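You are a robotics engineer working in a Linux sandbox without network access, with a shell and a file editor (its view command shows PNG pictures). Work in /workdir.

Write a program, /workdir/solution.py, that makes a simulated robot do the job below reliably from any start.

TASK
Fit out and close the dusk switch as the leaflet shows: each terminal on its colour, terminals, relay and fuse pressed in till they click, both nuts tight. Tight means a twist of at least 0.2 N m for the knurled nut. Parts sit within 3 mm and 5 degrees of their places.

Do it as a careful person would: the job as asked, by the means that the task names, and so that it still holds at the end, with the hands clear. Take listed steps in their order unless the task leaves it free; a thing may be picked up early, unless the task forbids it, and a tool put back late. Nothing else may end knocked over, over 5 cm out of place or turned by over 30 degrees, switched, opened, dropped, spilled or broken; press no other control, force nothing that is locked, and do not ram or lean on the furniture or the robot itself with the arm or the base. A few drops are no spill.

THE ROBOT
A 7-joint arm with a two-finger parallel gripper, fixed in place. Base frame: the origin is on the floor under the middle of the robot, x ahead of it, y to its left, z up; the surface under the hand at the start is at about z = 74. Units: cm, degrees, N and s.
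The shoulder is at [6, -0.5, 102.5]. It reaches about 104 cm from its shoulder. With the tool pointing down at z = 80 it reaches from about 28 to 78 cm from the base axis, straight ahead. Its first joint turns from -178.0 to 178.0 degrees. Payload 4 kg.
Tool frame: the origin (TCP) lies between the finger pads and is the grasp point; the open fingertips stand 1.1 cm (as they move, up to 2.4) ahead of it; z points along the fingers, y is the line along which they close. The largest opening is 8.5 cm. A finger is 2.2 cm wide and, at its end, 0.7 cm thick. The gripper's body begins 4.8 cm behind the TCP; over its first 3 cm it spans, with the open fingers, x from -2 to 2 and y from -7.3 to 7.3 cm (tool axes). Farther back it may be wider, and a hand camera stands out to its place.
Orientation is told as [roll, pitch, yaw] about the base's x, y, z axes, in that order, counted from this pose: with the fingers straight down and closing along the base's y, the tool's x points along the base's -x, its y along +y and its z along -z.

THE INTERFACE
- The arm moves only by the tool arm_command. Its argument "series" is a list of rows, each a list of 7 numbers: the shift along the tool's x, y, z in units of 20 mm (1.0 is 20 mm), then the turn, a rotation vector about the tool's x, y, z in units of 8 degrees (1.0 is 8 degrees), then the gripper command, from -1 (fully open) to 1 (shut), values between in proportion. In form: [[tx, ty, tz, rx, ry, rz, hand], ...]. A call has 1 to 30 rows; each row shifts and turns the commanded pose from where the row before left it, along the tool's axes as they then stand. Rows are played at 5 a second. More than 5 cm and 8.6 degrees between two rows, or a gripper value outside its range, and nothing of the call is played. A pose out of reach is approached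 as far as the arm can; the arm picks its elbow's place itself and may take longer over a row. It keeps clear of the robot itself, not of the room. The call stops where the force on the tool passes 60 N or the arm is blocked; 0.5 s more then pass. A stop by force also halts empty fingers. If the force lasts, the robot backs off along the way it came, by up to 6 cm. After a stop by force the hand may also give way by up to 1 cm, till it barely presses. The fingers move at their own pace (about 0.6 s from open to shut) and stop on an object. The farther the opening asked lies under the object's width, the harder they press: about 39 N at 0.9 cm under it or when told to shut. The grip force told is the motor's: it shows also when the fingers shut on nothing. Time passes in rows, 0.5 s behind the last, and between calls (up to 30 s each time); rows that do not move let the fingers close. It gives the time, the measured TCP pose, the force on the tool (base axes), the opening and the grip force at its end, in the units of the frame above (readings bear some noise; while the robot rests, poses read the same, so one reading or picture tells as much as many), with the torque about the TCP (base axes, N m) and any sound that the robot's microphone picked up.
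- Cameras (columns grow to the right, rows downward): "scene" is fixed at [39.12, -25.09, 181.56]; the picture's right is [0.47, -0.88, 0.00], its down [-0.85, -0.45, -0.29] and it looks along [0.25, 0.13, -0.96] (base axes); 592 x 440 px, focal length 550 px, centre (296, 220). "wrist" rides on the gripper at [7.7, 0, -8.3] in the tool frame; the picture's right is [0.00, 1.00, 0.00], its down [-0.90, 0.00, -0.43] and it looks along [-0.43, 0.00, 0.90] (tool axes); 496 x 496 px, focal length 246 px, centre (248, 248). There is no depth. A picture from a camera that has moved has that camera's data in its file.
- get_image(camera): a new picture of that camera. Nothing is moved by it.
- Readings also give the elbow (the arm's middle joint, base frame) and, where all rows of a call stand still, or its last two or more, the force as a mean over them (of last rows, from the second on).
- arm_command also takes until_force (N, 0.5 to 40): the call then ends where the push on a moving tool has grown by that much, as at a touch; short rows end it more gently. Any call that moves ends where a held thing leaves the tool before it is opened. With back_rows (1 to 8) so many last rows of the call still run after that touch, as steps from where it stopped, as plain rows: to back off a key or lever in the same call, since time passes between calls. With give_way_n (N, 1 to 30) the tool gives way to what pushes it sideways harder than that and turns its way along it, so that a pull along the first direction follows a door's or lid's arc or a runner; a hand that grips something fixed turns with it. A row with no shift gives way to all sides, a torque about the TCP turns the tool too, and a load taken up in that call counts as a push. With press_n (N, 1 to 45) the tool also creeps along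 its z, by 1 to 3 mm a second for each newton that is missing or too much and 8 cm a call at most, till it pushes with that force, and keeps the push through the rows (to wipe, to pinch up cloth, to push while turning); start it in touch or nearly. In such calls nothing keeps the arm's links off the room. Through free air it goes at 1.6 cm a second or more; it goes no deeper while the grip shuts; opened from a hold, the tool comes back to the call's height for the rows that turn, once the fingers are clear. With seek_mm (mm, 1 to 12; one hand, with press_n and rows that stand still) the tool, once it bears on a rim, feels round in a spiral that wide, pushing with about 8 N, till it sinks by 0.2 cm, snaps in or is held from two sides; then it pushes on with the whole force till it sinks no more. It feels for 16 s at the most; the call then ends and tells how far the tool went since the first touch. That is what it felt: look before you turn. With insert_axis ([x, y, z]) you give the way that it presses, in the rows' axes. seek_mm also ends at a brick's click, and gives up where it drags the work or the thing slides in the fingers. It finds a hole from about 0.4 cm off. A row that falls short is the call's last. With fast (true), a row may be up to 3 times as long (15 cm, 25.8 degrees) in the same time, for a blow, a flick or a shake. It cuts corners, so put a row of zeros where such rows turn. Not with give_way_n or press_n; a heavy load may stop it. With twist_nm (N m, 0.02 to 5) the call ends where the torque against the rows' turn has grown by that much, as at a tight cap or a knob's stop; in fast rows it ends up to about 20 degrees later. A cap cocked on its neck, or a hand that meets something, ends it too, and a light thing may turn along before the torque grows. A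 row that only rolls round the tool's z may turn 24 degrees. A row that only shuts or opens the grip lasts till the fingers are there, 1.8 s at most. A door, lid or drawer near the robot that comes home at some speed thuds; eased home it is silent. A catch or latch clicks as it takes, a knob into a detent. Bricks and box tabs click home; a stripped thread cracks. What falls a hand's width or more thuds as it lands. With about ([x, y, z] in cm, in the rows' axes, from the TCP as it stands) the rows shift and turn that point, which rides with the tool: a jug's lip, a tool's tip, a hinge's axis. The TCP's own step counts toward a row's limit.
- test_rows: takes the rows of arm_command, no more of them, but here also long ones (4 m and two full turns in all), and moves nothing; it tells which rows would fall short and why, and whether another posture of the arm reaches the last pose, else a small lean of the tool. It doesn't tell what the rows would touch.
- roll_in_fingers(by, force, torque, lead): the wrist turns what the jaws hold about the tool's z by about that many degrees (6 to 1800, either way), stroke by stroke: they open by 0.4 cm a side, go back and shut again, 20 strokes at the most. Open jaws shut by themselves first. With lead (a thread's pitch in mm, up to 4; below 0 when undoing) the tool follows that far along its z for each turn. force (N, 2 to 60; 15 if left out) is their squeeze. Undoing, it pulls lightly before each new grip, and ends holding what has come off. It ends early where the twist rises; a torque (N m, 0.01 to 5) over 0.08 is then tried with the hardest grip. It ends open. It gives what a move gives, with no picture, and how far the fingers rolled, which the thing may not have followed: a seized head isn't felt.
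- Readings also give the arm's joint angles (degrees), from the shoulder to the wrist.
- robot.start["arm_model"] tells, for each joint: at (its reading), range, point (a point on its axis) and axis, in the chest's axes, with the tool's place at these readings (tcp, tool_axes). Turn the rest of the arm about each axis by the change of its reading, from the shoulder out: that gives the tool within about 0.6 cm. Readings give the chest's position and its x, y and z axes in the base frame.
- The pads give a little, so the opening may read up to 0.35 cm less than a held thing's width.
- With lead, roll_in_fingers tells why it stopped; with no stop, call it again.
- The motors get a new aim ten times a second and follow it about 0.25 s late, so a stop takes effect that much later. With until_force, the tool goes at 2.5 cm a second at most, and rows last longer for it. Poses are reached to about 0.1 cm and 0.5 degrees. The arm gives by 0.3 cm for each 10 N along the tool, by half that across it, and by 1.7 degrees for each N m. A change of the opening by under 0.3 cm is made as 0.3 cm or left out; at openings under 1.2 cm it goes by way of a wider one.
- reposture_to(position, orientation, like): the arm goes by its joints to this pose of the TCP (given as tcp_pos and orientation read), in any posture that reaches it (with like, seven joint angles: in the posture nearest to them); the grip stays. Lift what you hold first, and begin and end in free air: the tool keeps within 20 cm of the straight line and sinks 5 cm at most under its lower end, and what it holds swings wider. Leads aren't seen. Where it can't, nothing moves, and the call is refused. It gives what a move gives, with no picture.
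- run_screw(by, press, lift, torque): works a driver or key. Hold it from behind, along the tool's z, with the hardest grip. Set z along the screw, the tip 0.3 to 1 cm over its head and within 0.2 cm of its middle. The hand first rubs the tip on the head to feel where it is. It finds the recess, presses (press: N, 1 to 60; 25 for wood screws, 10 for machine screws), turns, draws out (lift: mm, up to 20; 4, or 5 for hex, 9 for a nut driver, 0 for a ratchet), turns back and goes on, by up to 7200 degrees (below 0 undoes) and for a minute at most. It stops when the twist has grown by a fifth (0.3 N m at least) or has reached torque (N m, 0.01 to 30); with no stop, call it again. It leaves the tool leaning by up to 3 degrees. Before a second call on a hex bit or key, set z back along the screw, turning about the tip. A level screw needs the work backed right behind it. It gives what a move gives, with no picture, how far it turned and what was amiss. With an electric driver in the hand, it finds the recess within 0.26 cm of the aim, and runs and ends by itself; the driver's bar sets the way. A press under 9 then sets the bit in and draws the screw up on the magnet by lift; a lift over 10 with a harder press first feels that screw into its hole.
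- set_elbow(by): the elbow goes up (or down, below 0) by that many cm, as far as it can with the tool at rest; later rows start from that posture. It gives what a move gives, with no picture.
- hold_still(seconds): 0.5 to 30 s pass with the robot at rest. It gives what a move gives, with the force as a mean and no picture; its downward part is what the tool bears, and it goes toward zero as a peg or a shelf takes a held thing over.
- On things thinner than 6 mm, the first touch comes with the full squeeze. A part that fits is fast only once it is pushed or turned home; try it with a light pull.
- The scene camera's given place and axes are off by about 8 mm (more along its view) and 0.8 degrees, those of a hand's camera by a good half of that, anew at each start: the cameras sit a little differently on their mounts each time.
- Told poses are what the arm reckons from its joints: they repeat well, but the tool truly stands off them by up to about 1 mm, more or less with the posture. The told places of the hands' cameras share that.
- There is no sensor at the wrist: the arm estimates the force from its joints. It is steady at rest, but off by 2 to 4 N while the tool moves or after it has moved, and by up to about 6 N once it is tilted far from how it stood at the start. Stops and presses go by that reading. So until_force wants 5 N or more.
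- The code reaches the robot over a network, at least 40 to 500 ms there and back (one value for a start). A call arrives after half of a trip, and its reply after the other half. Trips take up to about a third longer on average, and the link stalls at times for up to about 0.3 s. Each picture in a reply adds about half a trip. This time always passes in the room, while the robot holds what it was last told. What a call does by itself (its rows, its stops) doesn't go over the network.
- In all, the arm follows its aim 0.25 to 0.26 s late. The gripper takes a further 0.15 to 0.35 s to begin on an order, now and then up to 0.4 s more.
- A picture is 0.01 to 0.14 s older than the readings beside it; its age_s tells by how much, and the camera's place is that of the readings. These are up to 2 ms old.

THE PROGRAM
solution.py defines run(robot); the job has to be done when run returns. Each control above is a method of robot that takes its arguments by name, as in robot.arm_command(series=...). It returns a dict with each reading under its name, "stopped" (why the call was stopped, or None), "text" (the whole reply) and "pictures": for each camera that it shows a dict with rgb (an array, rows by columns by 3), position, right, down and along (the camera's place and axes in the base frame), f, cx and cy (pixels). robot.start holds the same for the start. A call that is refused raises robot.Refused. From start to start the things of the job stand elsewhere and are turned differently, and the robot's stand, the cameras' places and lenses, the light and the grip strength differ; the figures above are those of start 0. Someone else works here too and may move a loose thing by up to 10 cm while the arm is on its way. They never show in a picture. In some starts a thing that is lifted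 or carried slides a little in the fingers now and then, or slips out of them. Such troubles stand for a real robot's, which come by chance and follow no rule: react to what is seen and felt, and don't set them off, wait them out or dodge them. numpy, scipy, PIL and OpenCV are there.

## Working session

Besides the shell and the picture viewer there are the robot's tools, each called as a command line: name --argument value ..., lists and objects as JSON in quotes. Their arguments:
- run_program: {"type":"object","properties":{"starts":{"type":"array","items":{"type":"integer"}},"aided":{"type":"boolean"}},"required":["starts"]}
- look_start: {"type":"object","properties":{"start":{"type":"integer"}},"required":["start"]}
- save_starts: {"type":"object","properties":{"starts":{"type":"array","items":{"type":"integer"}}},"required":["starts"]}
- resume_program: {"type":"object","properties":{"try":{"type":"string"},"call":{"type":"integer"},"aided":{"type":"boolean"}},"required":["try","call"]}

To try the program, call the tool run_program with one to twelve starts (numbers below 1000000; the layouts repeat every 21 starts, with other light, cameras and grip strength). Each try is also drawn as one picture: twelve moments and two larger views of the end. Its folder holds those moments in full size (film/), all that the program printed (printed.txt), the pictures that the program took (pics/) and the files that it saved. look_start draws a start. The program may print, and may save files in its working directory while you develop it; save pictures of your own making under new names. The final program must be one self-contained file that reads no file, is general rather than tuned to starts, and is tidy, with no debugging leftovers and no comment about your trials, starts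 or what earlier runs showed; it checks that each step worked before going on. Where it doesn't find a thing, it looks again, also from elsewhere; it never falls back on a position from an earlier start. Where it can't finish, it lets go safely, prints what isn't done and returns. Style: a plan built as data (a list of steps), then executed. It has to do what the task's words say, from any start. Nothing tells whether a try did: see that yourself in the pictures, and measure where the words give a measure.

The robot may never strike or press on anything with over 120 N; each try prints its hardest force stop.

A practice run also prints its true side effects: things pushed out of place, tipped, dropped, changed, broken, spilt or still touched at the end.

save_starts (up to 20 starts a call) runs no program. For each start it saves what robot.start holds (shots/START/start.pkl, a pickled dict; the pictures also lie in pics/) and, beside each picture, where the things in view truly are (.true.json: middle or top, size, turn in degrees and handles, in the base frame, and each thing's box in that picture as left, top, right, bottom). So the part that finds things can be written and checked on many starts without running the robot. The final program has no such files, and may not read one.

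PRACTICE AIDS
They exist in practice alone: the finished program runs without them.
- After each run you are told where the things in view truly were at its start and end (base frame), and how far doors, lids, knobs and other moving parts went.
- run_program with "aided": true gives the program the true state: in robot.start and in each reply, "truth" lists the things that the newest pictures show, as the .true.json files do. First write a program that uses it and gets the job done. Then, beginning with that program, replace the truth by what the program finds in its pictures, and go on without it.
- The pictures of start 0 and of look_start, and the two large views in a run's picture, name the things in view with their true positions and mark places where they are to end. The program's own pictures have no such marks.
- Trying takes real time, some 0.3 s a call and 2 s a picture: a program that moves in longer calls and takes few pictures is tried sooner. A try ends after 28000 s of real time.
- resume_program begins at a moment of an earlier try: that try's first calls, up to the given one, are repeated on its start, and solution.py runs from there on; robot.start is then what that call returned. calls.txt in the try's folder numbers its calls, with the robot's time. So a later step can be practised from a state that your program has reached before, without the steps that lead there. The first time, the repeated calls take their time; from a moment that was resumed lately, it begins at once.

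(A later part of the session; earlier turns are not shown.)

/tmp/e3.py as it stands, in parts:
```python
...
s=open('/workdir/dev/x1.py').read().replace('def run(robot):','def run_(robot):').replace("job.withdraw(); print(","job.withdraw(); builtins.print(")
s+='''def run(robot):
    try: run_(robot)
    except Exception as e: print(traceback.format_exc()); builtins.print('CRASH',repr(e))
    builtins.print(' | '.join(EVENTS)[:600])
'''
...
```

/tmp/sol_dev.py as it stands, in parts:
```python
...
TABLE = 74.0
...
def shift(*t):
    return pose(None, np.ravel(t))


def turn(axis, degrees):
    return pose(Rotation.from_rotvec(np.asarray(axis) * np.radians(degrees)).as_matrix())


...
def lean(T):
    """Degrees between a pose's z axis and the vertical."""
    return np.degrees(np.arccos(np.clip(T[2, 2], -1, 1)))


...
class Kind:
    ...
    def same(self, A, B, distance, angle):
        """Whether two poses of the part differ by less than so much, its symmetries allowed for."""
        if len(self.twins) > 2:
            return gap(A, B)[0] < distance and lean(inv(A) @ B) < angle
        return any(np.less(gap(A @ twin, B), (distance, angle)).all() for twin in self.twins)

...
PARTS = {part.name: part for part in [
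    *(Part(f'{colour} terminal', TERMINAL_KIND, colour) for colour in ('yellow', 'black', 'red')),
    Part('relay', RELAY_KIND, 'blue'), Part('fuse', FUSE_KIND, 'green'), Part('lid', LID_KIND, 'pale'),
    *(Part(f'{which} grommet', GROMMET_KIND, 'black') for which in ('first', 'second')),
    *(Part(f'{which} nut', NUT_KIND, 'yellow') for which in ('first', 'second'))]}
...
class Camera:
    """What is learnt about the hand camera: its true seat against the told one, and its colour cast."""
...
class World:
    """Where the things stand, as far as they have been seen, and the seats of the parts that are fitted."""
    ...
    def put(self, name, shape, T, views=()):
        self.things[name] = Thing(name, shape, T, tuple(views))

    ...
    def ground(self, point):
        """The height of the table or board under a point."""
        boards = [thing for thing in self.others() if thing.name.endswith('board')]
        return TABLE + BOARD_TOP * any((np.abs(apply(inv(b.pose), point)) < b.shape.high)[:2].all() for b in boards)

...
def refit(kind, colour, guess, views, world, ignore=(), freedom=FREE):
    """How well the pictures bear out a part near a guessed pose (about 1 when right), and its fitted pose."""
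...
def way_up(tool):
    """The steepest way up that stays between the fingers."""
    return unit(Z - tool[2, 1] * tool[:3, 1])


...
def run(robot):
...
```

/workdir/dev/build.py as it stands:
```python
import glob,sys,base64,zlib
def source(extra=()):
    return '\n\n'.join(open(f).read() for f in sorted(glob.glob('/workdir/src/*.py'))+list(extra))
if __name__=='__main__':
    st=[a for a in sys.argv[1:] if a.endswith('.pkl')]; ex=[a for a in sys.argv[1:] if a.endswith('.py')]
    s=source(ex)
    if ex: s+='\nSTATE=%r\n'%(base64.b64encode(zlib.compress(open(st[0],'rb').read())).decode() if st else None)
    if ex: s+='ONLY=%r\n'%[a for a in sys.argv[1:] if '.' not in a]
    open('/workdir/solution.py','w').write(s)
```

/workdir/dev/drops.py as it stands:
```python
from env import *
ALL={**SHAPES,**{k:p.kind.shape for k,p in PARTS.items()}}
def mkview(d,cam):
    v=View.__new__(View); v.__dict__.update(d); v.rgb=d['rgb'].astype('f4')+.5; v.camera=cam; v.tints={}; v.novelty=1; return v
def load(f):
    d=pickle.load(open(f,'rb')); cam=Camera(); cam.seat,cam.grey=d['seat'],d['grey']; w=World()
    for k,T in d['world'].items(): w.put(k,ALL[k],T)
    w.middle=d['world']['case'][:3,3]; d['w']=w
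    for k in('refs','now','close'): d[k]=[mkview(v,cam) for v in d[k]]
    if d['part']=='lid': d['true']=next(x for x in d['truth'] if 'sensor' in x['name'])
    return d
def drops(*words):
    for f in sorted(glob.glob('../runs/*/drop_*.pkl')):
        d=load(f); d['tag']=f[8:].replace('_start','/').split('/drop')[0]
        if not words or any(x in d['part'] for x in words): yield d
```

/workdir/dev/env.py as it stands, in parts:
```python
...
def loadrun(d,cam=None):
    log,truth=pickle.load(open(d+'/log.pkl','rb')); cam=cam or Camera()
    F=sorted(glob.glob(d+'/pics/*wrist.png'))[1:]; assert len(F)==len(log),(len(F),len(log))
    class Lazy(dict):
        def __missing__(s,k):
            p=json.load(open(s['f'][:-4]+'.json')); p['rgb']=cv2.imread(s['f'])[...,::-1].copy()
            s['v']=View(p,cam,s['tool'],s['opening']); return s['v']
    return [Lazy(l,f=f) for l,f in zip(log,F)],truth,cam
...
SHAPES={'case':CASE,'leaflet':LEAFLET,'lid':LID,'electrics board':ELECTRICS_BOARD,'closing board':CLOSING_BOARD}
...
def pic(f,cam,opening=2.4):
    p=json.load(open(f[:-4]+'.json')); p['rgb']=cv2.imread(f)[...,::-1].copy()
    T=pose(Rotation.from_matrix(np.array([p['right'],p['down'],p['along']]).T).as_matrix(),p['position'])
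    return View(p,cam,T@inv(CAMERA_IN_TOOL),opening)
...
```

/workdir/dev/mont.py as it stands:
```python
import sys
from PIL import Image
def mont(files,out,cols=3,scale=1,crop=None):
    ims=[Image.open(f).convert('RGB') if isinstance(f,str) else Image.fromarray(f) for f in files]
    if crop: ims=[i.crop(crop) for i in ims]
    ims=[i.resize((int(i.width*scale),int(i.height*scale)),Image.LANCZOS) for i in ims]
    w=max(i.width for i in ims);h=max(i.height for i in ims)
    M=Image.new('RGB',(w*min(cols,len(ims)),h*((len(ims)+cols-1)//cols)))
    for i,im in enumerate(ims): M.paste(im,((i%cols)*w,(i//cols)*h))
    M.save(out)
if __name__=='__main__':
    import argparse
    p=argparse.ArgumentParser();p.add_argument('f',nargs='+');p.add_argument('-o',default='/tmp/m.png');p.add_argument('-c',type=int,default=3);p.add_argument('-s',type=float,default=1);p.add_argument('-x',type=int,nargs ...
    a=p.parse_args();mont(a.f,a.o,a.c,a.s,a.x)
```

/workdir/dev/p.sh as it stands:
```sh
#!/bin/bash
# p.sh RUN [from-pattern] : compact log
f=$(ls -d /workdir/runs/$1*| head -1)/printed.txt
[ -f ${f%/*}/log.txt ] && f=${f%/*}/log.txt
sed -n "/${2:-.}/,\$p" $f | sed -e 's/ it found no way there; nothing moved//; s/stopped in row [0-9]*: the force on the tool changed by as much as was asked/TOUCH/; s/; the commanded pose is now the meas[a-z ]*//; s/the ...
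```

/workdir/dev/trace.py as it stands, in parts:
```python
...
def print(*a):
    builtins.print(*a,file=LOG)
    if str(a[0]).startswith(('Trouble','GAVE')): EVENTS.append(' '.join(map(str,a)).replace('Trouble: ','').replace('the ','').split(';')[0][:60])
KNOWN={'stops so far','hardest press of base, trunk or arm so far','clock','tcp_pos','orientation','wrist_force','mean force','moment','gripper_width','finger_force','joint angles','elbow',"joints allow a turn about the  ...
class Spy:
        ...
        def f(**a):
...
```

View /tmp/024_start4.png

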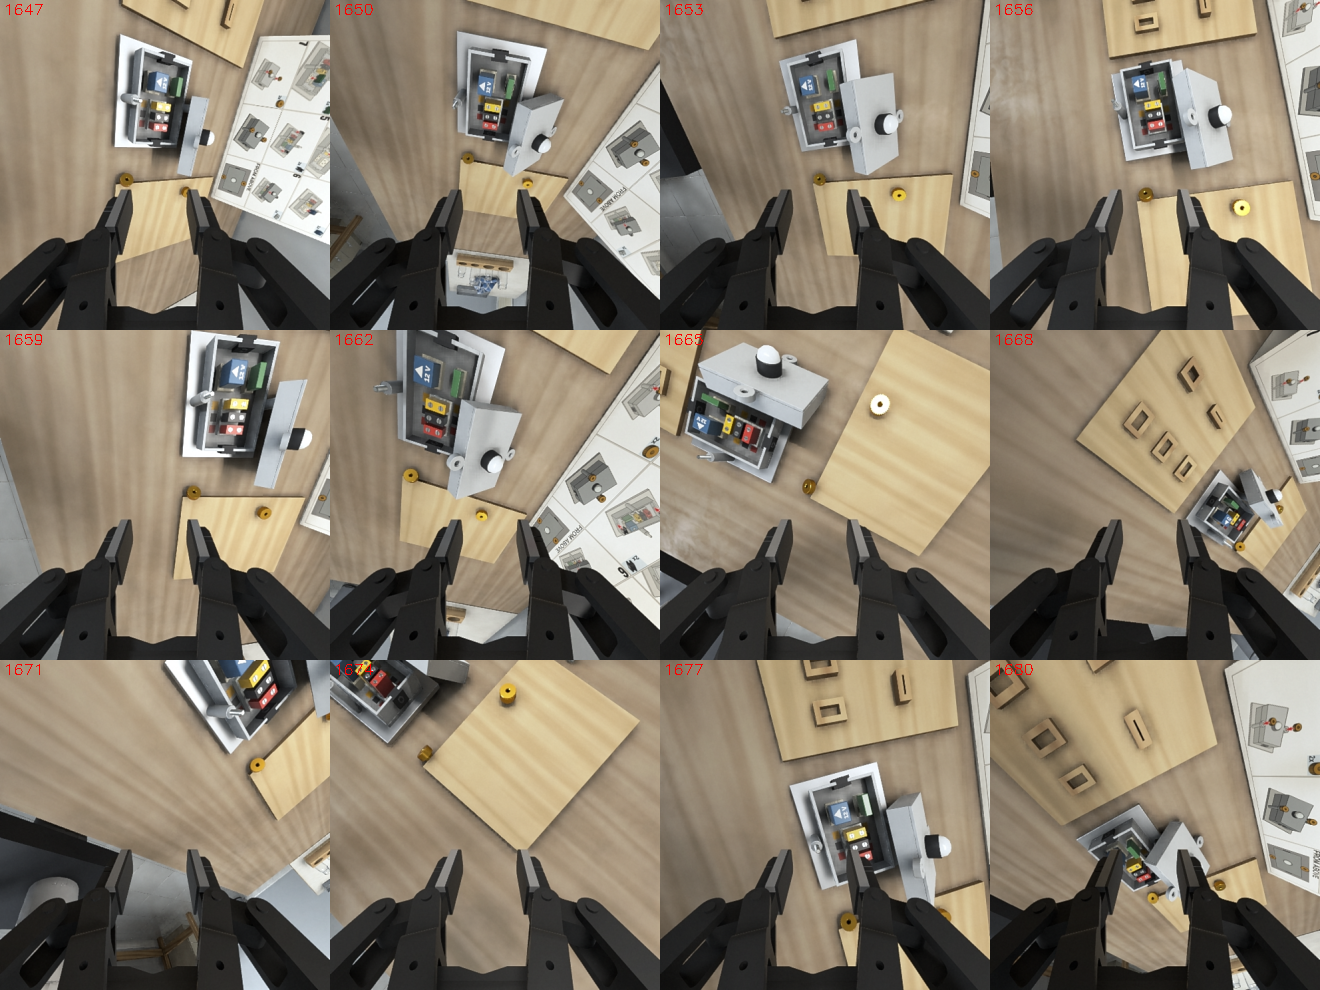

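View /tmp/024_start8.png

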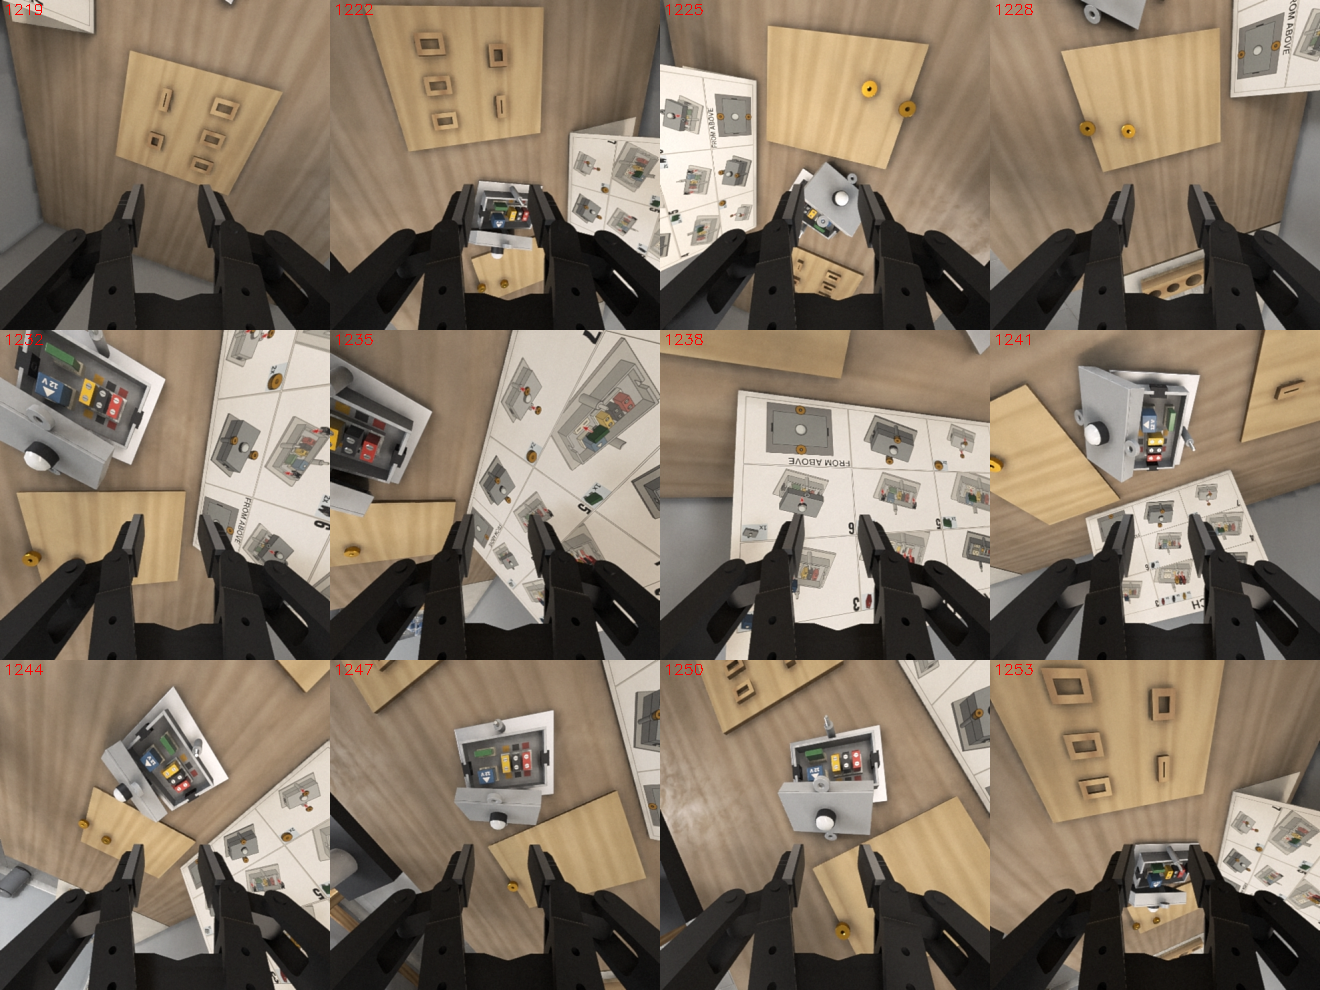

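```bash
cd /workdir; for d in runs/02[0-4]_start*; do f=$d/log.txt; [ -f $f ] || f=$d/printed.txt; n=$(grep -c "" $f); echo "== $d $(grep '^Trouble' $f | grep -v DROP | sed 's/Trouble: //; s/the //' | cut -c1-60 | tr '\n' '|' | cut -c1-420)"; done
```

```text
== runs/020_start1 arm didn't arrive: the held thing left the tool; the command|black terminal isn't held as it should be|arm didn't arrive: the held thing left the tool; the command|arm didn't arrive: the held thing left the tool; the command|second nut isn't held as it should be|second nut isn't in its place|second nut isn't in its place|
== runs/020_start2 
== runs/020_start4 arm didn't arrive: the held thing left the tool; the command|first nut isn't in its place|first nut isn't in its place|first nut isn't in its place|first nut isn't in its place|first nut isn't in its place|first nut isn't in its place|second nut isn't held as it should be|second nut isn't in its place|second nut isn't in its place|second nut isn't in its place|second nut isn't in its place|second nut isn't in its pla
== runs/020_start5 first nut isn't in its place|first nut isn't where it was|first nut isn't where it was|first nut isn't where it was|first nut isn't where it was|first nut isn't where it was|first nut isn't where it was|first nut isn't where it was|
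== runs/020_start6 arm didn't arrive: the held thing left the tool; the command|
== runs/020_start7 there is no free way for arm|first nut isn't in its place|
== runs/020_start8 arm didn't arrive: the held thing left the tool; the command|relay doesn't enter its place|relay doesn't enter its place|relay doesn't enter its place|first nut isn't in its place|first nut isn't in its place|second nut isn't in its place|second nut isn't in its place|second nut isn't in its place|
== runs/020_start9 lid isn't where it was|first nut isn't where it was|first nut isn't where it was|first nut isn't in its place|first nut isn't where it was|second nut isn't in its place|second nut isn't in its place|second nut isn't in its place|second nut isn't in its place|second nut isn't in its place|second nut isn't in its place|second nut isn't in its place|second nut isn't in its place|
== runs/021_start0 yellow terminal isn't where it was|
== runs/021_start10 black terminal can't be turned upright|arm fell short of a pose|black terminal can't be turned upright|arm fell short of a pose|arm fell short of a pose|black terminal isn't where it was|black terminal isn't where it was|black terminal can't be turned upright|
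== runs/021_start11 
== runs/021_start12 
== runs/021_start13 lid isn't where it was|
== runs/021_start14 
== runs/021_start15 
== runs/021_start16 
== runs/021_start17 arm didn't arrive: the held thing left the tool; the command|fuse isn't where it was|arm didn't arrive: the held thing left the tool; the command|
== runs/021_start18 
== runs/021_start19 relay isn't where it was|
== runs/021_start3 
== runs/022_start0 
== runs/023_start0 arm didn't arrive: the held thing left the tool; the command|lid isn't where it was|lid isn't where it was|lid isn't where it was|arm didn't arrive: None|first nut isn't in its place|arm didn't arrive: None|second nut isn't where it was|second nut isn't where it was|arm didn't arrive: the force on the tool passed its limit at|second nut isn't held as it should be|
== runs/023_start10 lid isn't where it was|lid isn't where it was|lid isn't where it was|arm fell short of a pose|arm didn't arrive: the force on the tool passed its limit at|case isn't where it was|case isn't where it was|case isn't where it was|case isn't where it was|case isn't where it was|
== runs/023_start12 lid isn't where it was|lid isn't where it was|lid isn't where it was|case isn't where it was|case isn't where it was|case isn't where it was|case wasn't found|case wasn't found|case wasn't found|
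== runs/023_start13 lid isn't where it was|lid isn't where it was|lid isn't where it was|arm fell short of a pose|case isn't where it was|first nut doesn't enter its place|there is no place to put first nut down|second nut isn't in its place|second nut doesn't enter its place|second nut doesn't enter its place|second nut doesn't enter its place|
== runs/023_start16 first nut can't be turned upright|first nut can't be turned upright|first nut can't be turned upright|second nut can't be turned upright|second nut can't be turned upright|second nut can't be turned upright|
== runs/023_start19 there is no way to grip fuse|there is no way to grip fuse|there is no way to grip fuse|lid isn't where it was|lid isn't where it was|lid isn't where it was|case isn't where it was|first nut doesn't enter its place|case isn't where it was|case isn't where it was|case isn't where it was|second nut isn't where it was|second nut isn't where it was|second nut isn't where it was|
== runs/023_start2 fuse can't be turned upright|lid isn't where it was|lid isn't where it was|lid isn't where it was|second nut doesn't enter its place|there is no place to put second nut down|there is no place to put second nut down|there is no place to put second nut down|
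== runs/023_start3 case wasn't found|case wasn't found|case wasn't found|
== runs/023_start5 black terminal isn't where it was|black terminal isn't where it was|black terminal isn't where it was|case isn't where it was|case isn't where it was|there is no way to grip fuse|there is no way to grip fuse|there is no way to grip fuse|first grommet isn't in its place|first grommet isn't in its place|first grommet isn't in its place|case isn't where it was|second grommet isn't in its place|second grommet isn't in it
== runs/023_start7 
== runs/024_start1 arm didn't arrive: the held thing left the tool; the command|red terminal isn't held as it should be|red terminal isn't held as it should be|arm stopped on its way: stopped in row 4: the held thing lef|arm didn't arrive: the held thing left the tool; the command|arm didn't arrive: the held thing left the tool; the command|
== runs/024_start11 there is no way to grip fuse|there is no way to grip fuse|there is no way to grip fuse|
== runs/024_start14 
== runs/024_start15 red terminal didn't click|red terminal didn't click|red terminal didn't click|
== runs/024_start17 arm didn't arrive: the held thing left the tool; the command|relay isn't held as it should be|arm stopped on its way: stopped in row 4: the held thing lef|
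== runs/024_start18 
== runs/024_start19 there is no way to grip second grommet|there is no way to grip second grommet|there is no way to grip second grommet|
== runs/024_start4 black terminal isn't held as it should be|black terminal isn't held as it should be|arm didn't arrive: the held thing left the tool; the command|arm didn't arrive: the held thing left the tool; the command|yellow terminal isn't held as it should be|arm didn't arrive: the held thing left the tool; the command|lid isn't where it was|lid isn't where it was|lid isn't where it was|
== runs/024_start5 
== runs/024_start6 arm didn't arrive: the held thing left the tool; the command|arm stopped on its way: stopped in row 4: the held thing lef|arm didn't arrive: the held thing left the tool; the command|arm didn't arrive: the held thing left the tool; the command|arm didn't arrive: the held thing left the tool; the command|arm didn't arrive: the held thing left the tool; the command|
== runs/024_start8 arm didn't arrive: the held thing left the tool; the command|arm didn't arrive: the held thing left the tool; the command|arm stopped on its way: stopped in row 4: the held thing lef|lid isn't where it was|lid isn't where it was|lid isn't where it was|
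== runs/024_start9 
```

```bash
cd /workdir; grep -h -B3 "isn't held\|left the" runs/024_start{1,4,6,17}/log.txt | sed -e 's/  */ /g; s/\[ /[/g; s/ \]/]/g' | cut -c1-210 | head -120
```

```text
#253 inspect red terminal m1.25/2 d[0.01 0.02 0.] lean90.0 true[-0.1 -0.04 -0.01] tilt90
plan red terminal at[64.4 31.54 75.51] lean90 w2.6/3.8/3.8 tilt 25>65 goal[39. 27.06 75.5] lean0 1s
#264 sight red terminal d[-0.02 -0.01 0.] ry0.5 e0.82 true[-0. 0.02 -0.01] tilt90/89
 #265 repo [62.99 29.48 83.37] F [-1. 0. -0.] w 1.56 stopped: the held thing left the tool
Trouble: the arm didn't arrive: the held thing left the tool; the commanded pose is now the measured one
--
#288 identify red [62.8 30.4 74.9] red terminal lean0 true[-0.07 0.03 -0.02] tilt0
#295 inspect red terminal m1.17/2 d[0.01 0.01 -0.03] lean0.0 true[-0.07 0.02 0.01] tilt0
plan red terminal at[62.67 29.58 76.39] lean0 w2.6/3.8/3.8 tilt 0>0 goal[69.43 -1.43 77.07] lean0 FINAL 1s
 #307 arm_ [63.28 29.45 83.47] F [-3. -0. -0.] w 1.56 stopped in row 5: the held thing left the tool
 hold 1.56 2.6 0.1
Trouble: the red terminal isn't held as it should be
--
#330 identify red [62.8 30. 75.7] red terminal lean0 true[0.01 -0.05 -0.01] tilt0
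#337 inspect red terminal m1.17/2 d[0.01 -0.02 -0.01] lean0.0 true[0. -0.03 -0.] tilt0
plan red terminal at[62.8 29.63 76.4] lean0 w2.6/3.8/3.8 tilt 0>0 goal[69.43 -1.43 77.07] lean0 FINAL 1s
 #347 arm_ [62.14 29.86 83.63] F [-1. -0. 0.] w 1.56 stopped in row 6: the held thing left the tool
 hold 1.56 2.6 0.1
Trouble: the red terminal isn't held as it should be
--
#475 inspect yellow terminal m1.21/2 d[0. -0. -0.] lean90.0 true[-0.04 -0.01 -0.01] tilt90
plan yellow terminal at[47.64 19.01 74.61] lean90 w2.6/3.8/3.8 tilt 15>15 goal[39. 27.06 74.6] lean90 1s
#489 sight yellow terminal d[-0.07 -0.02 0.29] ry-1.7 e0.68 true[-0. 0.04 0.07] tilt92/92
 #491 arm_ [38.69 27.7 79.] F [-1. 0. 1.] w 1.56 stopped in row 4: the held thing left the tool
Trouble: the arm stopped on its way: stopped in row 4: the held thing left the tool; the commanded pose is now the measured one
 #492 arm_ [38.68 27.7 79.8] F [-2. 0. 0.] w 1.56 stopped in row 1: the held thing left the tool
--
plan relay at[48.32 11.4 75.53] lean90 w2.6/3.8/3.8 tilt 41>55 goal[48. -5.94 76.38] lean0 1s
#739 sight relay d[-0.06 0.02 -0.] ry1.1 e0.83 true[-0.05 0.08 0.] tilt90/89
 REFUSED reposture_to it found no way there; nothing moved from [52. 47. 14. 97. 28. 62. 4.] [45. 13. 83.] to [-55. 33. -13. 104. -35. 82. 142.] [40. -7. 98.]
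 #740 repo [37.96 2.02 83.04] F [-1. -0. 1.] w 1.56 stopped: the held thing left the tool
Trouble: the arm didn't arrive: the held thing left the tool; the commanded pose is now the measured one
--
#898 inspect fuse m1.19/2 d[-0.02 0.01 -0.01] lean90.0 true[-0.01 -0.04 -0.08] tilt90
plan fuse at[39.03 27.08 74.48] lean90 w2.9/4.1/4.1 tilt 60>30 goal[69.07 16.51 77.08] lean0 1s
#913 sight fuse d[-0.06 0.01 -0.] ry1.2 e0.79 true[-0.05 0.03 0.01] tilt90/91
 #914 repo [39.11 22.39 82.19] F [-2. -0. -0.] w 1.87 stopped: the held thing left the tool
Trouble: the arm didn't arrive: the held thing left the tool; the commanded pose is now the measured one
--
#296 sight black terminal d[-0. 0. -0.] ry0.7 e0.58 true[-0.04 0.08 0.09] tilt90/89
#309 inspect black terminal m1.02/2 d[-0.06 0. 0.12] lean90.0 true[0.08 0.02 -0.06] tilt90
plan black terminal at[38.92 27.98 75.36] lean90 w1.2/2.4/2.4 tilt 45>45 goal[39. 28.04 75.5] lean0 0s
 #320 arm_ [39.48 26.7 82.74] F [-0. 1. 1.] w 0.15 stopped in row 6: the held thing left the tool
 hold 0.15 1.1999999999999993 0.1
Trouble: the black terminal isn't held as it should be
--
#343 identify black [38.8 28. 74.9] black terminal lean90 true[-0.03 0.05 -0.02] tilt90
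#349 inspect black terminal m1.11/2 d[0.02 -0.04 -0.05] lean90.0 true[-0.04 0.09 0.03] tilt90
plan black terminal at[39.14 28.11 75.27] lean90 w1.2/2.4/2.4 tilt 40>50 goal[39. 28.04 75.5] lean0 0s
 #362 arm_ [39.7 26.95 82.73] F [-0. 1. 2.] w 0.11 stopped in row 5: the held thing left the tool
 hold 0.11 1.1999999999999993 0.1
Trouble: the black terminal isn't held as it should be
--
#491 inspect red terminal m1.22/2 d[-0. -0. -0.] lean90.0 true[0.04 0.01 0.01] tilt90
plan red terminal at[67.96 10.99 75.49] lean90 w3.0/4.2/4.2 tilt 15>15 goal[39. 28.04 74.6] lean90 1s
#505 sight red terminal d[-0.05 -0.01 -0.] ry0.3 e0.93 true[0.04 0.06 0.04] tilt90/90
 #506 repo [54.55 24.16 83.33] F [-2. 2. 1.] w 1.96 stopped: the held thing left the tool
Trouble: the arm didn't arrive: the held thing left the tool; the commanded pose is now the measured one
--
plan red terminal at[45.47 31.71 74.58] lean90 w2.6/3.8/3.8 tilt 25>65 goal[39. 28.04 75.5] lean0 1s
#546 sight red terminal d[-0.05 0. -0.] ry0.3 e0.91 true[-0.01 0.02 -0.02] tilt90/90
 REFUSED reposture_to it found no way there; nothing moved from [53. 35. 31. 119. -79. 30. -80.] [45. 31. 83.] to [-12. 53. -24. 98. -38. 73. 142.] [39. 25. 90.]
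 #547 repo [44.68 30.96 82.49] F [-1. 0. 2.] w 1.56 stopped: the held thing left the tool
Trouble: the arm didn't arrive: the held thing left the tool; the commanded pose is now the measured one
--
#792 sight yellow terminal d[-0.04 -0. -0.] ry-0.2 e0.92 true[0.01 0.02 0.09] tilt1/1
#806 inspect yellow terminal m1.10/2 d[-0.17 0.04 0.04] lean0.0 true[0.01 0. 0.02] tilt0
plan yellow terminal at[38.89 28.1 75.48] lean0 w2.6/3.8/3.8 tilt 0>0 goal[56.59 -2.07 77.1] lean0 FINAL 1s
 #818 arm_ [39.32 27.66 83.98] F [-2. -0. -0.] w 1.56 stopped in row 5: the held thing left the tool
 hold 1.56 2.6 0.1
Trouble: the yellow terminal isn't held as it should be
--
#915 inspect relay m1.07/2 d[0.01 -0.02 -0.03] lean90.0 true[0.02 0.1 0.04] tilt90
plan relay at[74.57 30.34 75.96] lean90 w2.6/3.8/3.8 tilt 65>25 goal[39. 28.04 76.38] lean0 1s
#930 sight relay d[-0.62 -0.01 0.29] ry2.4 e0.73 true[0.05 0.02 0.29] tilt96/92
 #931 repo [41.98 21.18 104.87] F [-1. -1. 2.] w 1.61 heard: thud / stopped: the held thing left the tool; the commanded pose is now the measured one
Trouble: the arm didn't arrive: the held thing left the tool; the commanded pose is now the measured one
--
#234 inspect black terminal m0.95/2 d[-0. -0.03 0.01] lean81.3 incase[0.59 0.16 3.26] yaw20.5 true[0.02 0.05 0.01] tilt79
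plan black terminal at[61.68 -3.45 77.19] lean81 w3.0/4.2/4.2 tilt 9>5 goal[33. 35.37 74.6] lean90 0s
#247 sight black terminal d[-0.05 -0. 0.] ry0.4 e0.86 true[-0.03 -0.05 -0.01] tilt80/81
 #249 repo [37.67 32.67 83.83] F [-0. -0. 1.] w 2.0 stopped: the held thing left the tool
Trouble: the arm didn't arrive: the held thing left the tool; the commanded pose is now the measured one
--
plan yellow terminal at[33.05 35.45 74.6] lean90 w2.6/3.8/3.8 tilt 25>65 goal[33. 35.37 75.5] lean0 1s
#562 sight yellow terminal d[-0.01 0.01 0.] ry0.2 e0.93 true[-0.03 -0.06 -0.03] tilt90/90
 REFUSED reposture_to it found no way there; nothing moved from [48. 32. 17. 120. -63. 36. -58.] [33. 34. 83.] to [3. 63. -22. 91. -37. 70. 144.] [35. 34. 83.]
 #565 arm_ [34.58 33.83 78.3] F [0. -1. 1.] w 1.6 stopped in row 4: the held thing left the tool
Trouble: the arm stopped on its way: stopped in row 4: the held thing left the tool; the commanded pose is now the measured one
--
== relay #765 clock 1620 cpu 67
#786 inspect fuse m1.15/2 d[0.05 -0.05 -0.06] lean90.0 true[-0.04 -0.05 -0.] tilt90
plan fuse at[55.3 13.75 75.3] lean90 w3.3/4.2/3.9 tilt 0>0 goal[33. 35.37 74.42] lean90 PINCH 2s
 #796 repo [35.78 33.61 82.17] F [-2. 1. -1.] w 0.0 stopped: the held thing left the tool
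Trouble: the arm didn't arrive: the held thing left the tool; the commanded pose is now the measured one
--
#825 inspect fuse m1.18/2 d[-0.01 -0. 0.] lean90.0 true[0.03 -0. -0.06] tilt90
plan fuse at[32.1 30.47 74.46] lean90 w2.9/4.1/4.1 tilt 0>0 goal[33. 35.37 74.42] lean90 1s
#839 sight fuse d[0.02 0. 0.] ry1.5 e0.86 true[0.03 -0.02 -0.01] tilt90/89
 #840 repo [30.81 30.61 81.12] F [2. 1. -1.] w 1.88 stopped: the held thing left the tool
Trouble: the arm didn't arrive: the held thing left the tool; the commanded pose is now the measured one
--
plan fuse at[33.02 29.42 74.43] lean90 w2.9/4.1/4.1 tilt 60>30 goal[62.48 16.82 77.08] lean0 1s
#975 sight fuse d[0.05 0.01 0.] ry-0.7 e0.76 true[0.01 0.01 0.01] tilt90/89
 REFUSED reposture_to it found no way there; nothing moved from [94. 56. 15. 100. 40. 68. -151.] [31. 31. 82.] to [-17. 18. -51. 109. 44. 40. 123.] [53. 15. 100.]
 #977 repo [49.39 19.84 93.17] F [-2. 0. -3.] w 1.88 heard: thud / stopped: the held thing left the tool; the commanded pose is now the measured one
Trouble: the arm didn't arrive: the held thing left the tool; the commanded pose is now the measured one
--
#1020 sight fuse d[-0.02 -0. 0.] ry0.8 e0.88 true[0.01 -0.04 0.08] tilt66/68
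 REFUSED reposture_to it found no way there; nothing moved from [26. 15. 2. 88. -0. 77. -67.] [44. 17. 105.] to [18. 25. -11. 124. 120. 26. 42.] [58. 16. 92.]
 REFUSED reposture_to it found no way there; nothing moved from [23. 20. -3. 106. 60. 51. -13.] [58. 3. 102.] to [18. 25. -11. 124. 120. 26. 42.] [58. 16. 92.]
 #1024 repo [60.69 13.2 94.94] F [-2. -0. -3.] w 1.88 heard: thud / stopped: the held thing left the tool; the commanded pose is now the measured one
Trouble: the arm didn't arrive: the held thing left the tool; the commanded pose is now the measured one
--
#530 inspect relay m1.05/2 d[0.01 -0.01 -0.02] lean90.0 true[0.03 0.03 -0.] tilt90
plan relay at[69.06 25.99 76.] lean90 w2.6/3.8/3.8 tilt 0>0 goal[33. -33.92 75.08] lean90 1s
#544 sight relay d[-0.04 -0.01 0.] ry-0.7 e0.70 true[-0.04 -0.04 0.] tilt90/90
 #545 repo [31.59 -32.44 89.83] F [0. 0. -2.] w 1.59 heard: thud / stopped: the held thing left the tool; the commanded pose is now the measured one
Trouble: the arm didn't arrive: the held thing left the tool; the commanded pose is now the measured one
--
```

```bash
cd /workdir; python3 dev/mont.py runs/024_start11/in_0895.png runs/024_start19/in_1164.png -c 1 -s 1.6 -o /tmp/m.png; cat dev/tpinch2.py; ls runs/024_start11/state* runs/024_start19/state*; W=200 dev/p.sh 024_start15 "DROP red" | head -40
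```

```text
# random resting poses of small parts in the fitted-out case: how often is there a way to take them?
from drops import *
class A: pass
d=next(x for x in drops('fuse') if x['tag']=='023/19'); w=d['w']; case=w.things['case']; rng=np.random.default_rng(int(sys.argv[1])); p=PARTS['fuse']
a=A(); a.world=w; a.kinematics=Kinematics(d['start'],w); pl=Planner(a); n=0
while n<10:
    T=case.pose@shift(rng.uniform(0,6),rng.uniform(-4,1),5.5)@turn(Z,rng.normal()*12)@CUBE_TURNS[rng.integers(24)]
    if w.clearance(FUSE,shift(3*Z)@T,['fuse'])<0: continue
    T=shift(3*Z)@T
    while w.clearance(FUSE,T,['fuse'])>0.03: T=shift(-.05*Z)@T
    if T[2,3]>77.6: continue
    n+=1; w.put('fuse',FUSE,T); pl.prepare(p,T); t0=time.time(); L=inv(case.pose)@T
    try: mv=pl.fetch(p,T); r='w %.2f op %.2f lean %d'%(mv.width,mv.opening,lean(T@mv.grasp@DOWN))
    except Trouble: r='NONE'
    print(L[:3,3],'up','xyz'[np.abs(L[2,:3]).argmax()],r,'%.0fs'%(time.time()-t0),flush=True)
runs/024_start11/state_186.pkl
runs/024_start11/state_345.pkl
runs/024_start11/state_477.pkl
runs/024_start11/state_572.pkl
runs/024_start11/state_771.pkl
runs/024_start19/state_120.pkl
runs/024_start19/state_231.pkl
runs/024_start19/state_365.pkl
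runs/024_start19/state_622.pkl
runs/024_start19/state_794.pkl
runs/024_start19/state_935.pkl
runs/024_start19/state_994.pkl
DROP redT
Trouble: DROP redT
#333 round: case support 0.74 [0.03 0.3] missing ['redT']
#354 identify red [68. -6. 78.] redT lean123 true[0.14 -0.11 -0.08] tilt56
#362 inspect redT m0.90/2 d[-0.03 -0.01 0.04] lean123.6 incase[-0.1 -0.07 3.68] yaw-0.9 true[0.17 -0.09 -0.13] tilt56
plan redT at[67.83 -5.81 77.63] lean124 w2.6/3.8/3.8 tilt 14>20 goal[48. -5.28 74.6] lean90 1s
#373 sight redT d[0.05 0. 0.01] ry1.0 e0.37 true[0.09 -0.06 -0.15] tilt57/123
#378 sight redT d[0.03 -0. 0.] ry0.3 e0.47 true[-0.02 -0.21 -0.06] tilt89/90
#389 inspect redT m1.07/2 d[0.04 0.11 0.04] lean90.0 true[-0.13 -0.23 -0.06] tilt90
plan redT at[48.03 -5.17 74.66] lean90 w2.6/3.8/3.8 tilt 25>65 goal[48. -11.28 75.5] lean0 1s
#400 sight redT d[-0.03 0. -0.] ry1.4 e0.45 true[-0.06 -0.22 0.01] tilt90/89
#405 sight redT d[-0.03 -0.01 -0.] ry0.1 e0.58 true[0.01 -0.04 0.17] tilt178/1
#417 inspect redT m1.07/2 d[0.07 0.01 -0.07] lean0.0 true[-0.1 -0.1 0.3] tilt178
plan redT at[48.1 -11.3 75.3] lean0 w2.6/3.8/3.8 tilt 0>0 goal[64.43 -4.35 77.04] lean0 FINAL 1s
#431 sight redT d[-0.02 0. -0.] ry0.0 e0.48 true[0.01 -0.07 0.22] tilt180/0
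#434 sight redT d[0.03 -0. 0.] ry-0.6 e0.45 true[-0.06 -0.01 0.17] tilt180/0 host d[-0.02 -0.03 -0.01] -0.0 e0.87
#437 sight redT d[-0.02 0. -0.] ry0.1 e0.52 true[-0.12 -0.03 0.2] tilt180/0 host d[0.02 -0.02 0.03] -0.0 e0.89
#443 sight redT d[0.01 0. -0.] ry0.5 e0.45 true[-0.03 -0.03 0.14] tilt179/1 host d[-0.01 0. -0.] -0.0 e0.85
 goal tool [63.81 -4.13 79.05]
 #448 arm_ {'until_force': 8} [63.79 -4.12 79.01] F [-0. -1. -1.] w 2.6 
 #449 arm_ {'press_n': 14} [63.74 -4.13 78.91] F [-3. -0. 14.] w 2.6 
 #450 arm_ {'press_n': 20} [63.74 -4.13 78.91] F [-6. -0. 19.] w 2.6 
 #451 arm_ {'press_n': 25} [63.74 -4.12 78.91] F [-8. -0. 24.] w 2.6 
 #452 arm_ {'press_n': 30} [63.74 -4.12 78.91] F [-9. 0. 29.] w 2.6 
 #453 arm_ {'press_n': 2} [63.76 -4.12 78.92] F [-0. -0. 2.] w 2.6 
 #454 arm_ [63.75 -4.13 78.78] F [-0. -0. -1.] w 3.76 
 #455 arm_ [63.78 -4.13 84.33] F [0. 1. -0.] w 3.76 
 #456 repo [64.4 -4.37 86.95] F [-0. -0. 0.] w 3.76 
 #457 arm_ [64.4 -4.37 86.95] F [-0. 0. 0.] w 0.0 
 #458 arm_ [64.46 -4.42 82.36] F [-1. 0. 1.] w 0.0 
 #459 arm_ {'until_force': 8} [64.47 -4.41 81.02] F [-2. 1. 7.] w 0.0 
 #460 arm_ {'press_n': 16} [64.47 -4.4 81.01] F [-4. 1. 16.] w 0.0 
 #461 arm_ {'press_n': 26} [64.48 -4.41 81.01] F [-7. 1. 26.] w 0.0 
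 #462 arm_ {'press_n': 34} [64.49 -4.41 81.01] F [-8. 2. 33.] w 0.0 
 #463 arm_ {'press_n': 40} [64.48 -4.41 81.01] F [-9. 1. 38.] w 0.0 
 #464 arm_ {'press_n': 45} [64.48 -4.41 81.] F [-10. 2. 44.] w 0.0 
 #465 arm_ {'press_n': 45} [64.48 -4.41 81.] F [-11. 2. 45.] w 0.0 
 #466 arm_ {'press_n': 45} [64.48 -4.41 81.] F [-10. 2. 45.] w 0.0 
 #467 arm_ {'press_n': 2} [64.47 -4.45 81.01] F [-0. 1. 3.] w 0.0 
 #468 arm_ [64.49 -4.41 86.88] F [0. 0. -1.] w 0.0 
```

View /tmp/m.png

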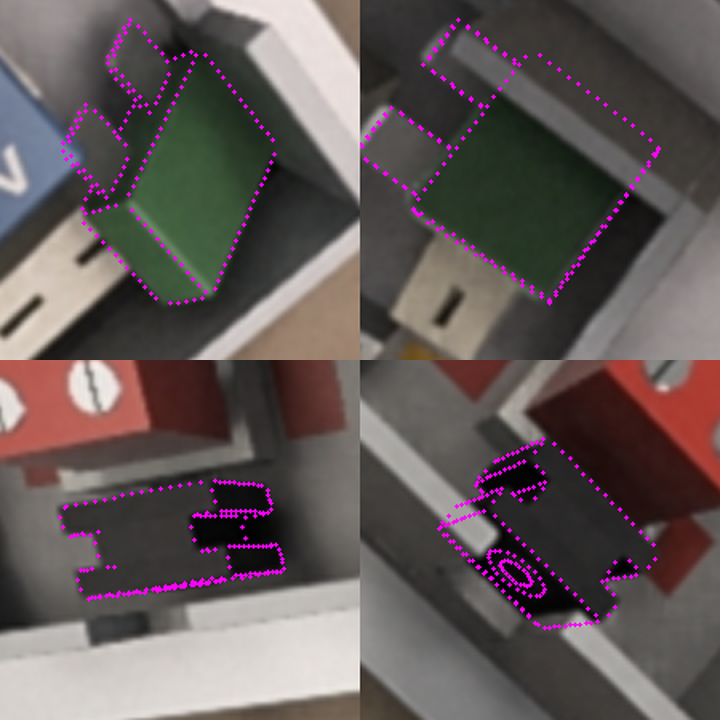

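```bash
cd /workdir/dev; nproc; cat > insp.py <<'E'
# the inspections of earlier runs: (tag, part, pose, views, world, true tilt)
from env import *
import re
def wrist(run):
    F=sorted(glob.glob(run+'/pics/*wrist.png'),key=lambda f:int(os.path.basename(f).split('_')[0]))
    return F,np.array([json.load(open(f[:-4]+'.json'))['position'] for f in F])
def inspections(run,words=('terminal','relay','fuse','grommet','nut')):
    F,P=wrist(run); L=[l for l in open(run+'/log.txt') if re.match(r'#\d+ (inspect|sight)|plan|Trouble',l)]
    for a,b,c in zip(L,L[1:],L[2:]):
        m=re.match(r'#(\d+) inspect (.*) m([\d.]+)/(\d) .*tilt(\d+)',a); s=re.match(r'#(\d+) sight',c)
        if not(m and s and b.startswith('plan') and 'PINCH' not in b and m[2].split()[-1] in words): continue
        d=pickle.load(open(f'{run}/sight_{int(s[1]):04d}.pkl','rb'))
        if d['host']: continue
        near=np.flatnonzero(np.linalg.norm(P-d['told'][:3,3],axis=1)<.02)
        if not len(near): continue
        i=min(near,key=lambda i:abs(int(os.path.basename(F[i]).split('_')[0])-int(s[1])-10))
        cam=Camera(); cam.seat,cam.grey=d['seat'],d['grey']; w=World()
        for k,T in d['world'].items(): w.put(k,{**SHAPES,**{k:p.kind.shape for k,p in PARTS.items()}}[k],T)
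        w.middle=d['world']['case'][:3,3]; part=PARTS[m[2]]; n=int(m[4])
        if part.name=='fuse' and w.ground(d['tool'][:3,3])>TABLE and lean(d['tool']@d['before'])<60: continue
        views=[pic(f,cam,4.0) for f in F[i-1-n:i-1]]
        merit,T=refit(part.kind,part.colour,shift(-6*way_up(d['tool']))@d['tool']@d['before'],views,w)
        if abs(merit-float(m[3]))<.15: yield f"{run.split('/')[-1]}#{m[1]}",part,T,views,w,int(m[5]),merit
E
cat > tflip.py <<'E'
from insp import *
from multiprocessing import Pool
def go(run):
    out=[]
    for tag,part,T,views,w,tilt,merit in inspections(run):
        k=part.kind; alt=[refit(k,part.colour,T@turn(a,180),views,w) for a in (X,Y,Z) if not k.same(T,T@turn(a,180),1,20)]
        best=max(m for m,A in alt if not k.same(A,T,1,30))
        out.append((part.name,merit-best,merit,tag,round(lean(T)),tilt))
    return out
R=sorted(glob.glob('/workdir/runs/02[14]_start*'))
res=sum(Pool(os.cpu_count()).map(go,R),[])
for word in('terminal','relay','fuse','grommet','nut'):
    r=sorted((x for x in res if x[0].endswith(word)),key=lambda x:x[1]); print(word,len(r),np.percentile([x[1] for x in r],[5,25,50,75]))
    for x in r[:7]: print('   %s %.3f %.2f %s lean %d true %d'%x)
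E
time python3 tflip.py; python3 mont.py ../runs/024_start15/in_0362.png ../runs/024_start15/in_0389.png ../runs/024_start15/in_0417.png -c 1 -s 1.3
```

```text
2
terminal 242 [0.05 0.09 0.12 0.14]
   red terminal -0.134 1.08 024_start15#389 lean 90 true 90
   red terminal -0.132 1.09 024_start15#417 lean 1 true 178
   red terminal 0.000 0.78 024_start15#362 lean 120 true 56
   red terminal 0.013 1.13 024_start8#415 lean 88 true 90
   black terminal 0.016 1.01 021_start0#136 lean 90 true 90
   yellow terminal 0.024 1.11 021_start17#381 lean 89 true 90
   yellow terminal 0.025 1.05 024_start5#600 lean 91 true 90
relay 56 [-0.    0.01  0.06  0.09]
   relay -0.025 1.01 024_start8#757 lean 1 true 0
   relay -0.022 1.10 021_start18#431 lean 1 true 0
   relay -0.009 1.12 024_start19#756 lean 1 true 0
   relay -0.003 1.02 021_start3#498 lean 1 true 0
   relay -0.002 1.11 024_start11#627 lean 1 true 0
   relay -0.002 0.93 021_start15#443 lean 1 true 0
   relay -0.002 1.01 021_start12#444 lean 1 true 0
fuse 50 [0.15 0.18 0.2  0.24]
   fuse 0.130 1.14 021_start18#517 lean 90 true 90
   fuse 0.141 1.15 024_start17#749 lean 92 true 90
   fuse 0.149 0.98 024_start14#862 lean 91 true 90
   fuse 0.151 1.09 024_start14#696 lean 90 true 90
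   fuse 0.160 0.98 024_start5#944 lean 59 true 59
   fuse 0.160 1.09 024_start9#773 lean 89 true 90
   fuse 0.163 1.13 024_start8#848 lean 88 true 90
grommet 51 [0.1  0.15 0.17 0.19]
   second grommet 0.050 1.02 021_start16#733 lean 89 true 90
   second grommet 0.066 1.02 021_start16#761 lean 90 true 90
   first grommet 0.099 1.01 021_start3#674 lean 90 true 90
   first grommet 0.105 1.03 021_start14#631 lean 90 true 90
   first grommet 0.106 0.99 021_start3#642 lean 90 true 90
   second grommet 0.131 1.03 024_start14#1015 lean 90 true 90
   first grommet 0.135 0.97 021_start17#836 lean 0 true 0
nut 59 [0.14 0.3  0.33 0.36]
   second nut 0.002 0.91 024_start9#1533 lean 86 true 90
   second nut 0.120 1.08 024_start14#1443 lean 177 true 0
   first nut 0.140 1.01 024_start1#1549 lean 89 true 90
   first nut 0.142 0.88 024_start1#1509 lean 176 true 180
   second nut 0.191 1.08 024_start5#1516 lean 54 true 54
   second nut 0.195 1.05 024_start14#1480 lean 91 true 90
   second nut 0.246 1.18 024_start1#1644 lean 39 true 40
real	0m25.790s
user	0m41.998s
sys	0m2.772s
```

View /tmp/m.png

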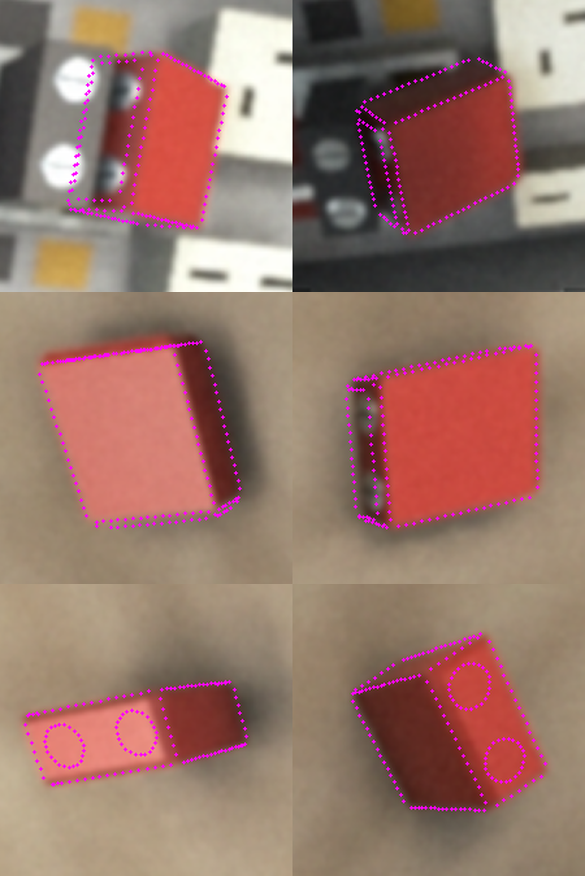

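```bash
cd /workdir/dev; python3 mont.py ../runs/024_start8/in_0757.png ../runs/021_start18/in_0431.png ../runs/024_start19/in_0756.png ../runs/021_start3/in_0498.png -c 2 -s 1.6
```

```text
(no output)
```

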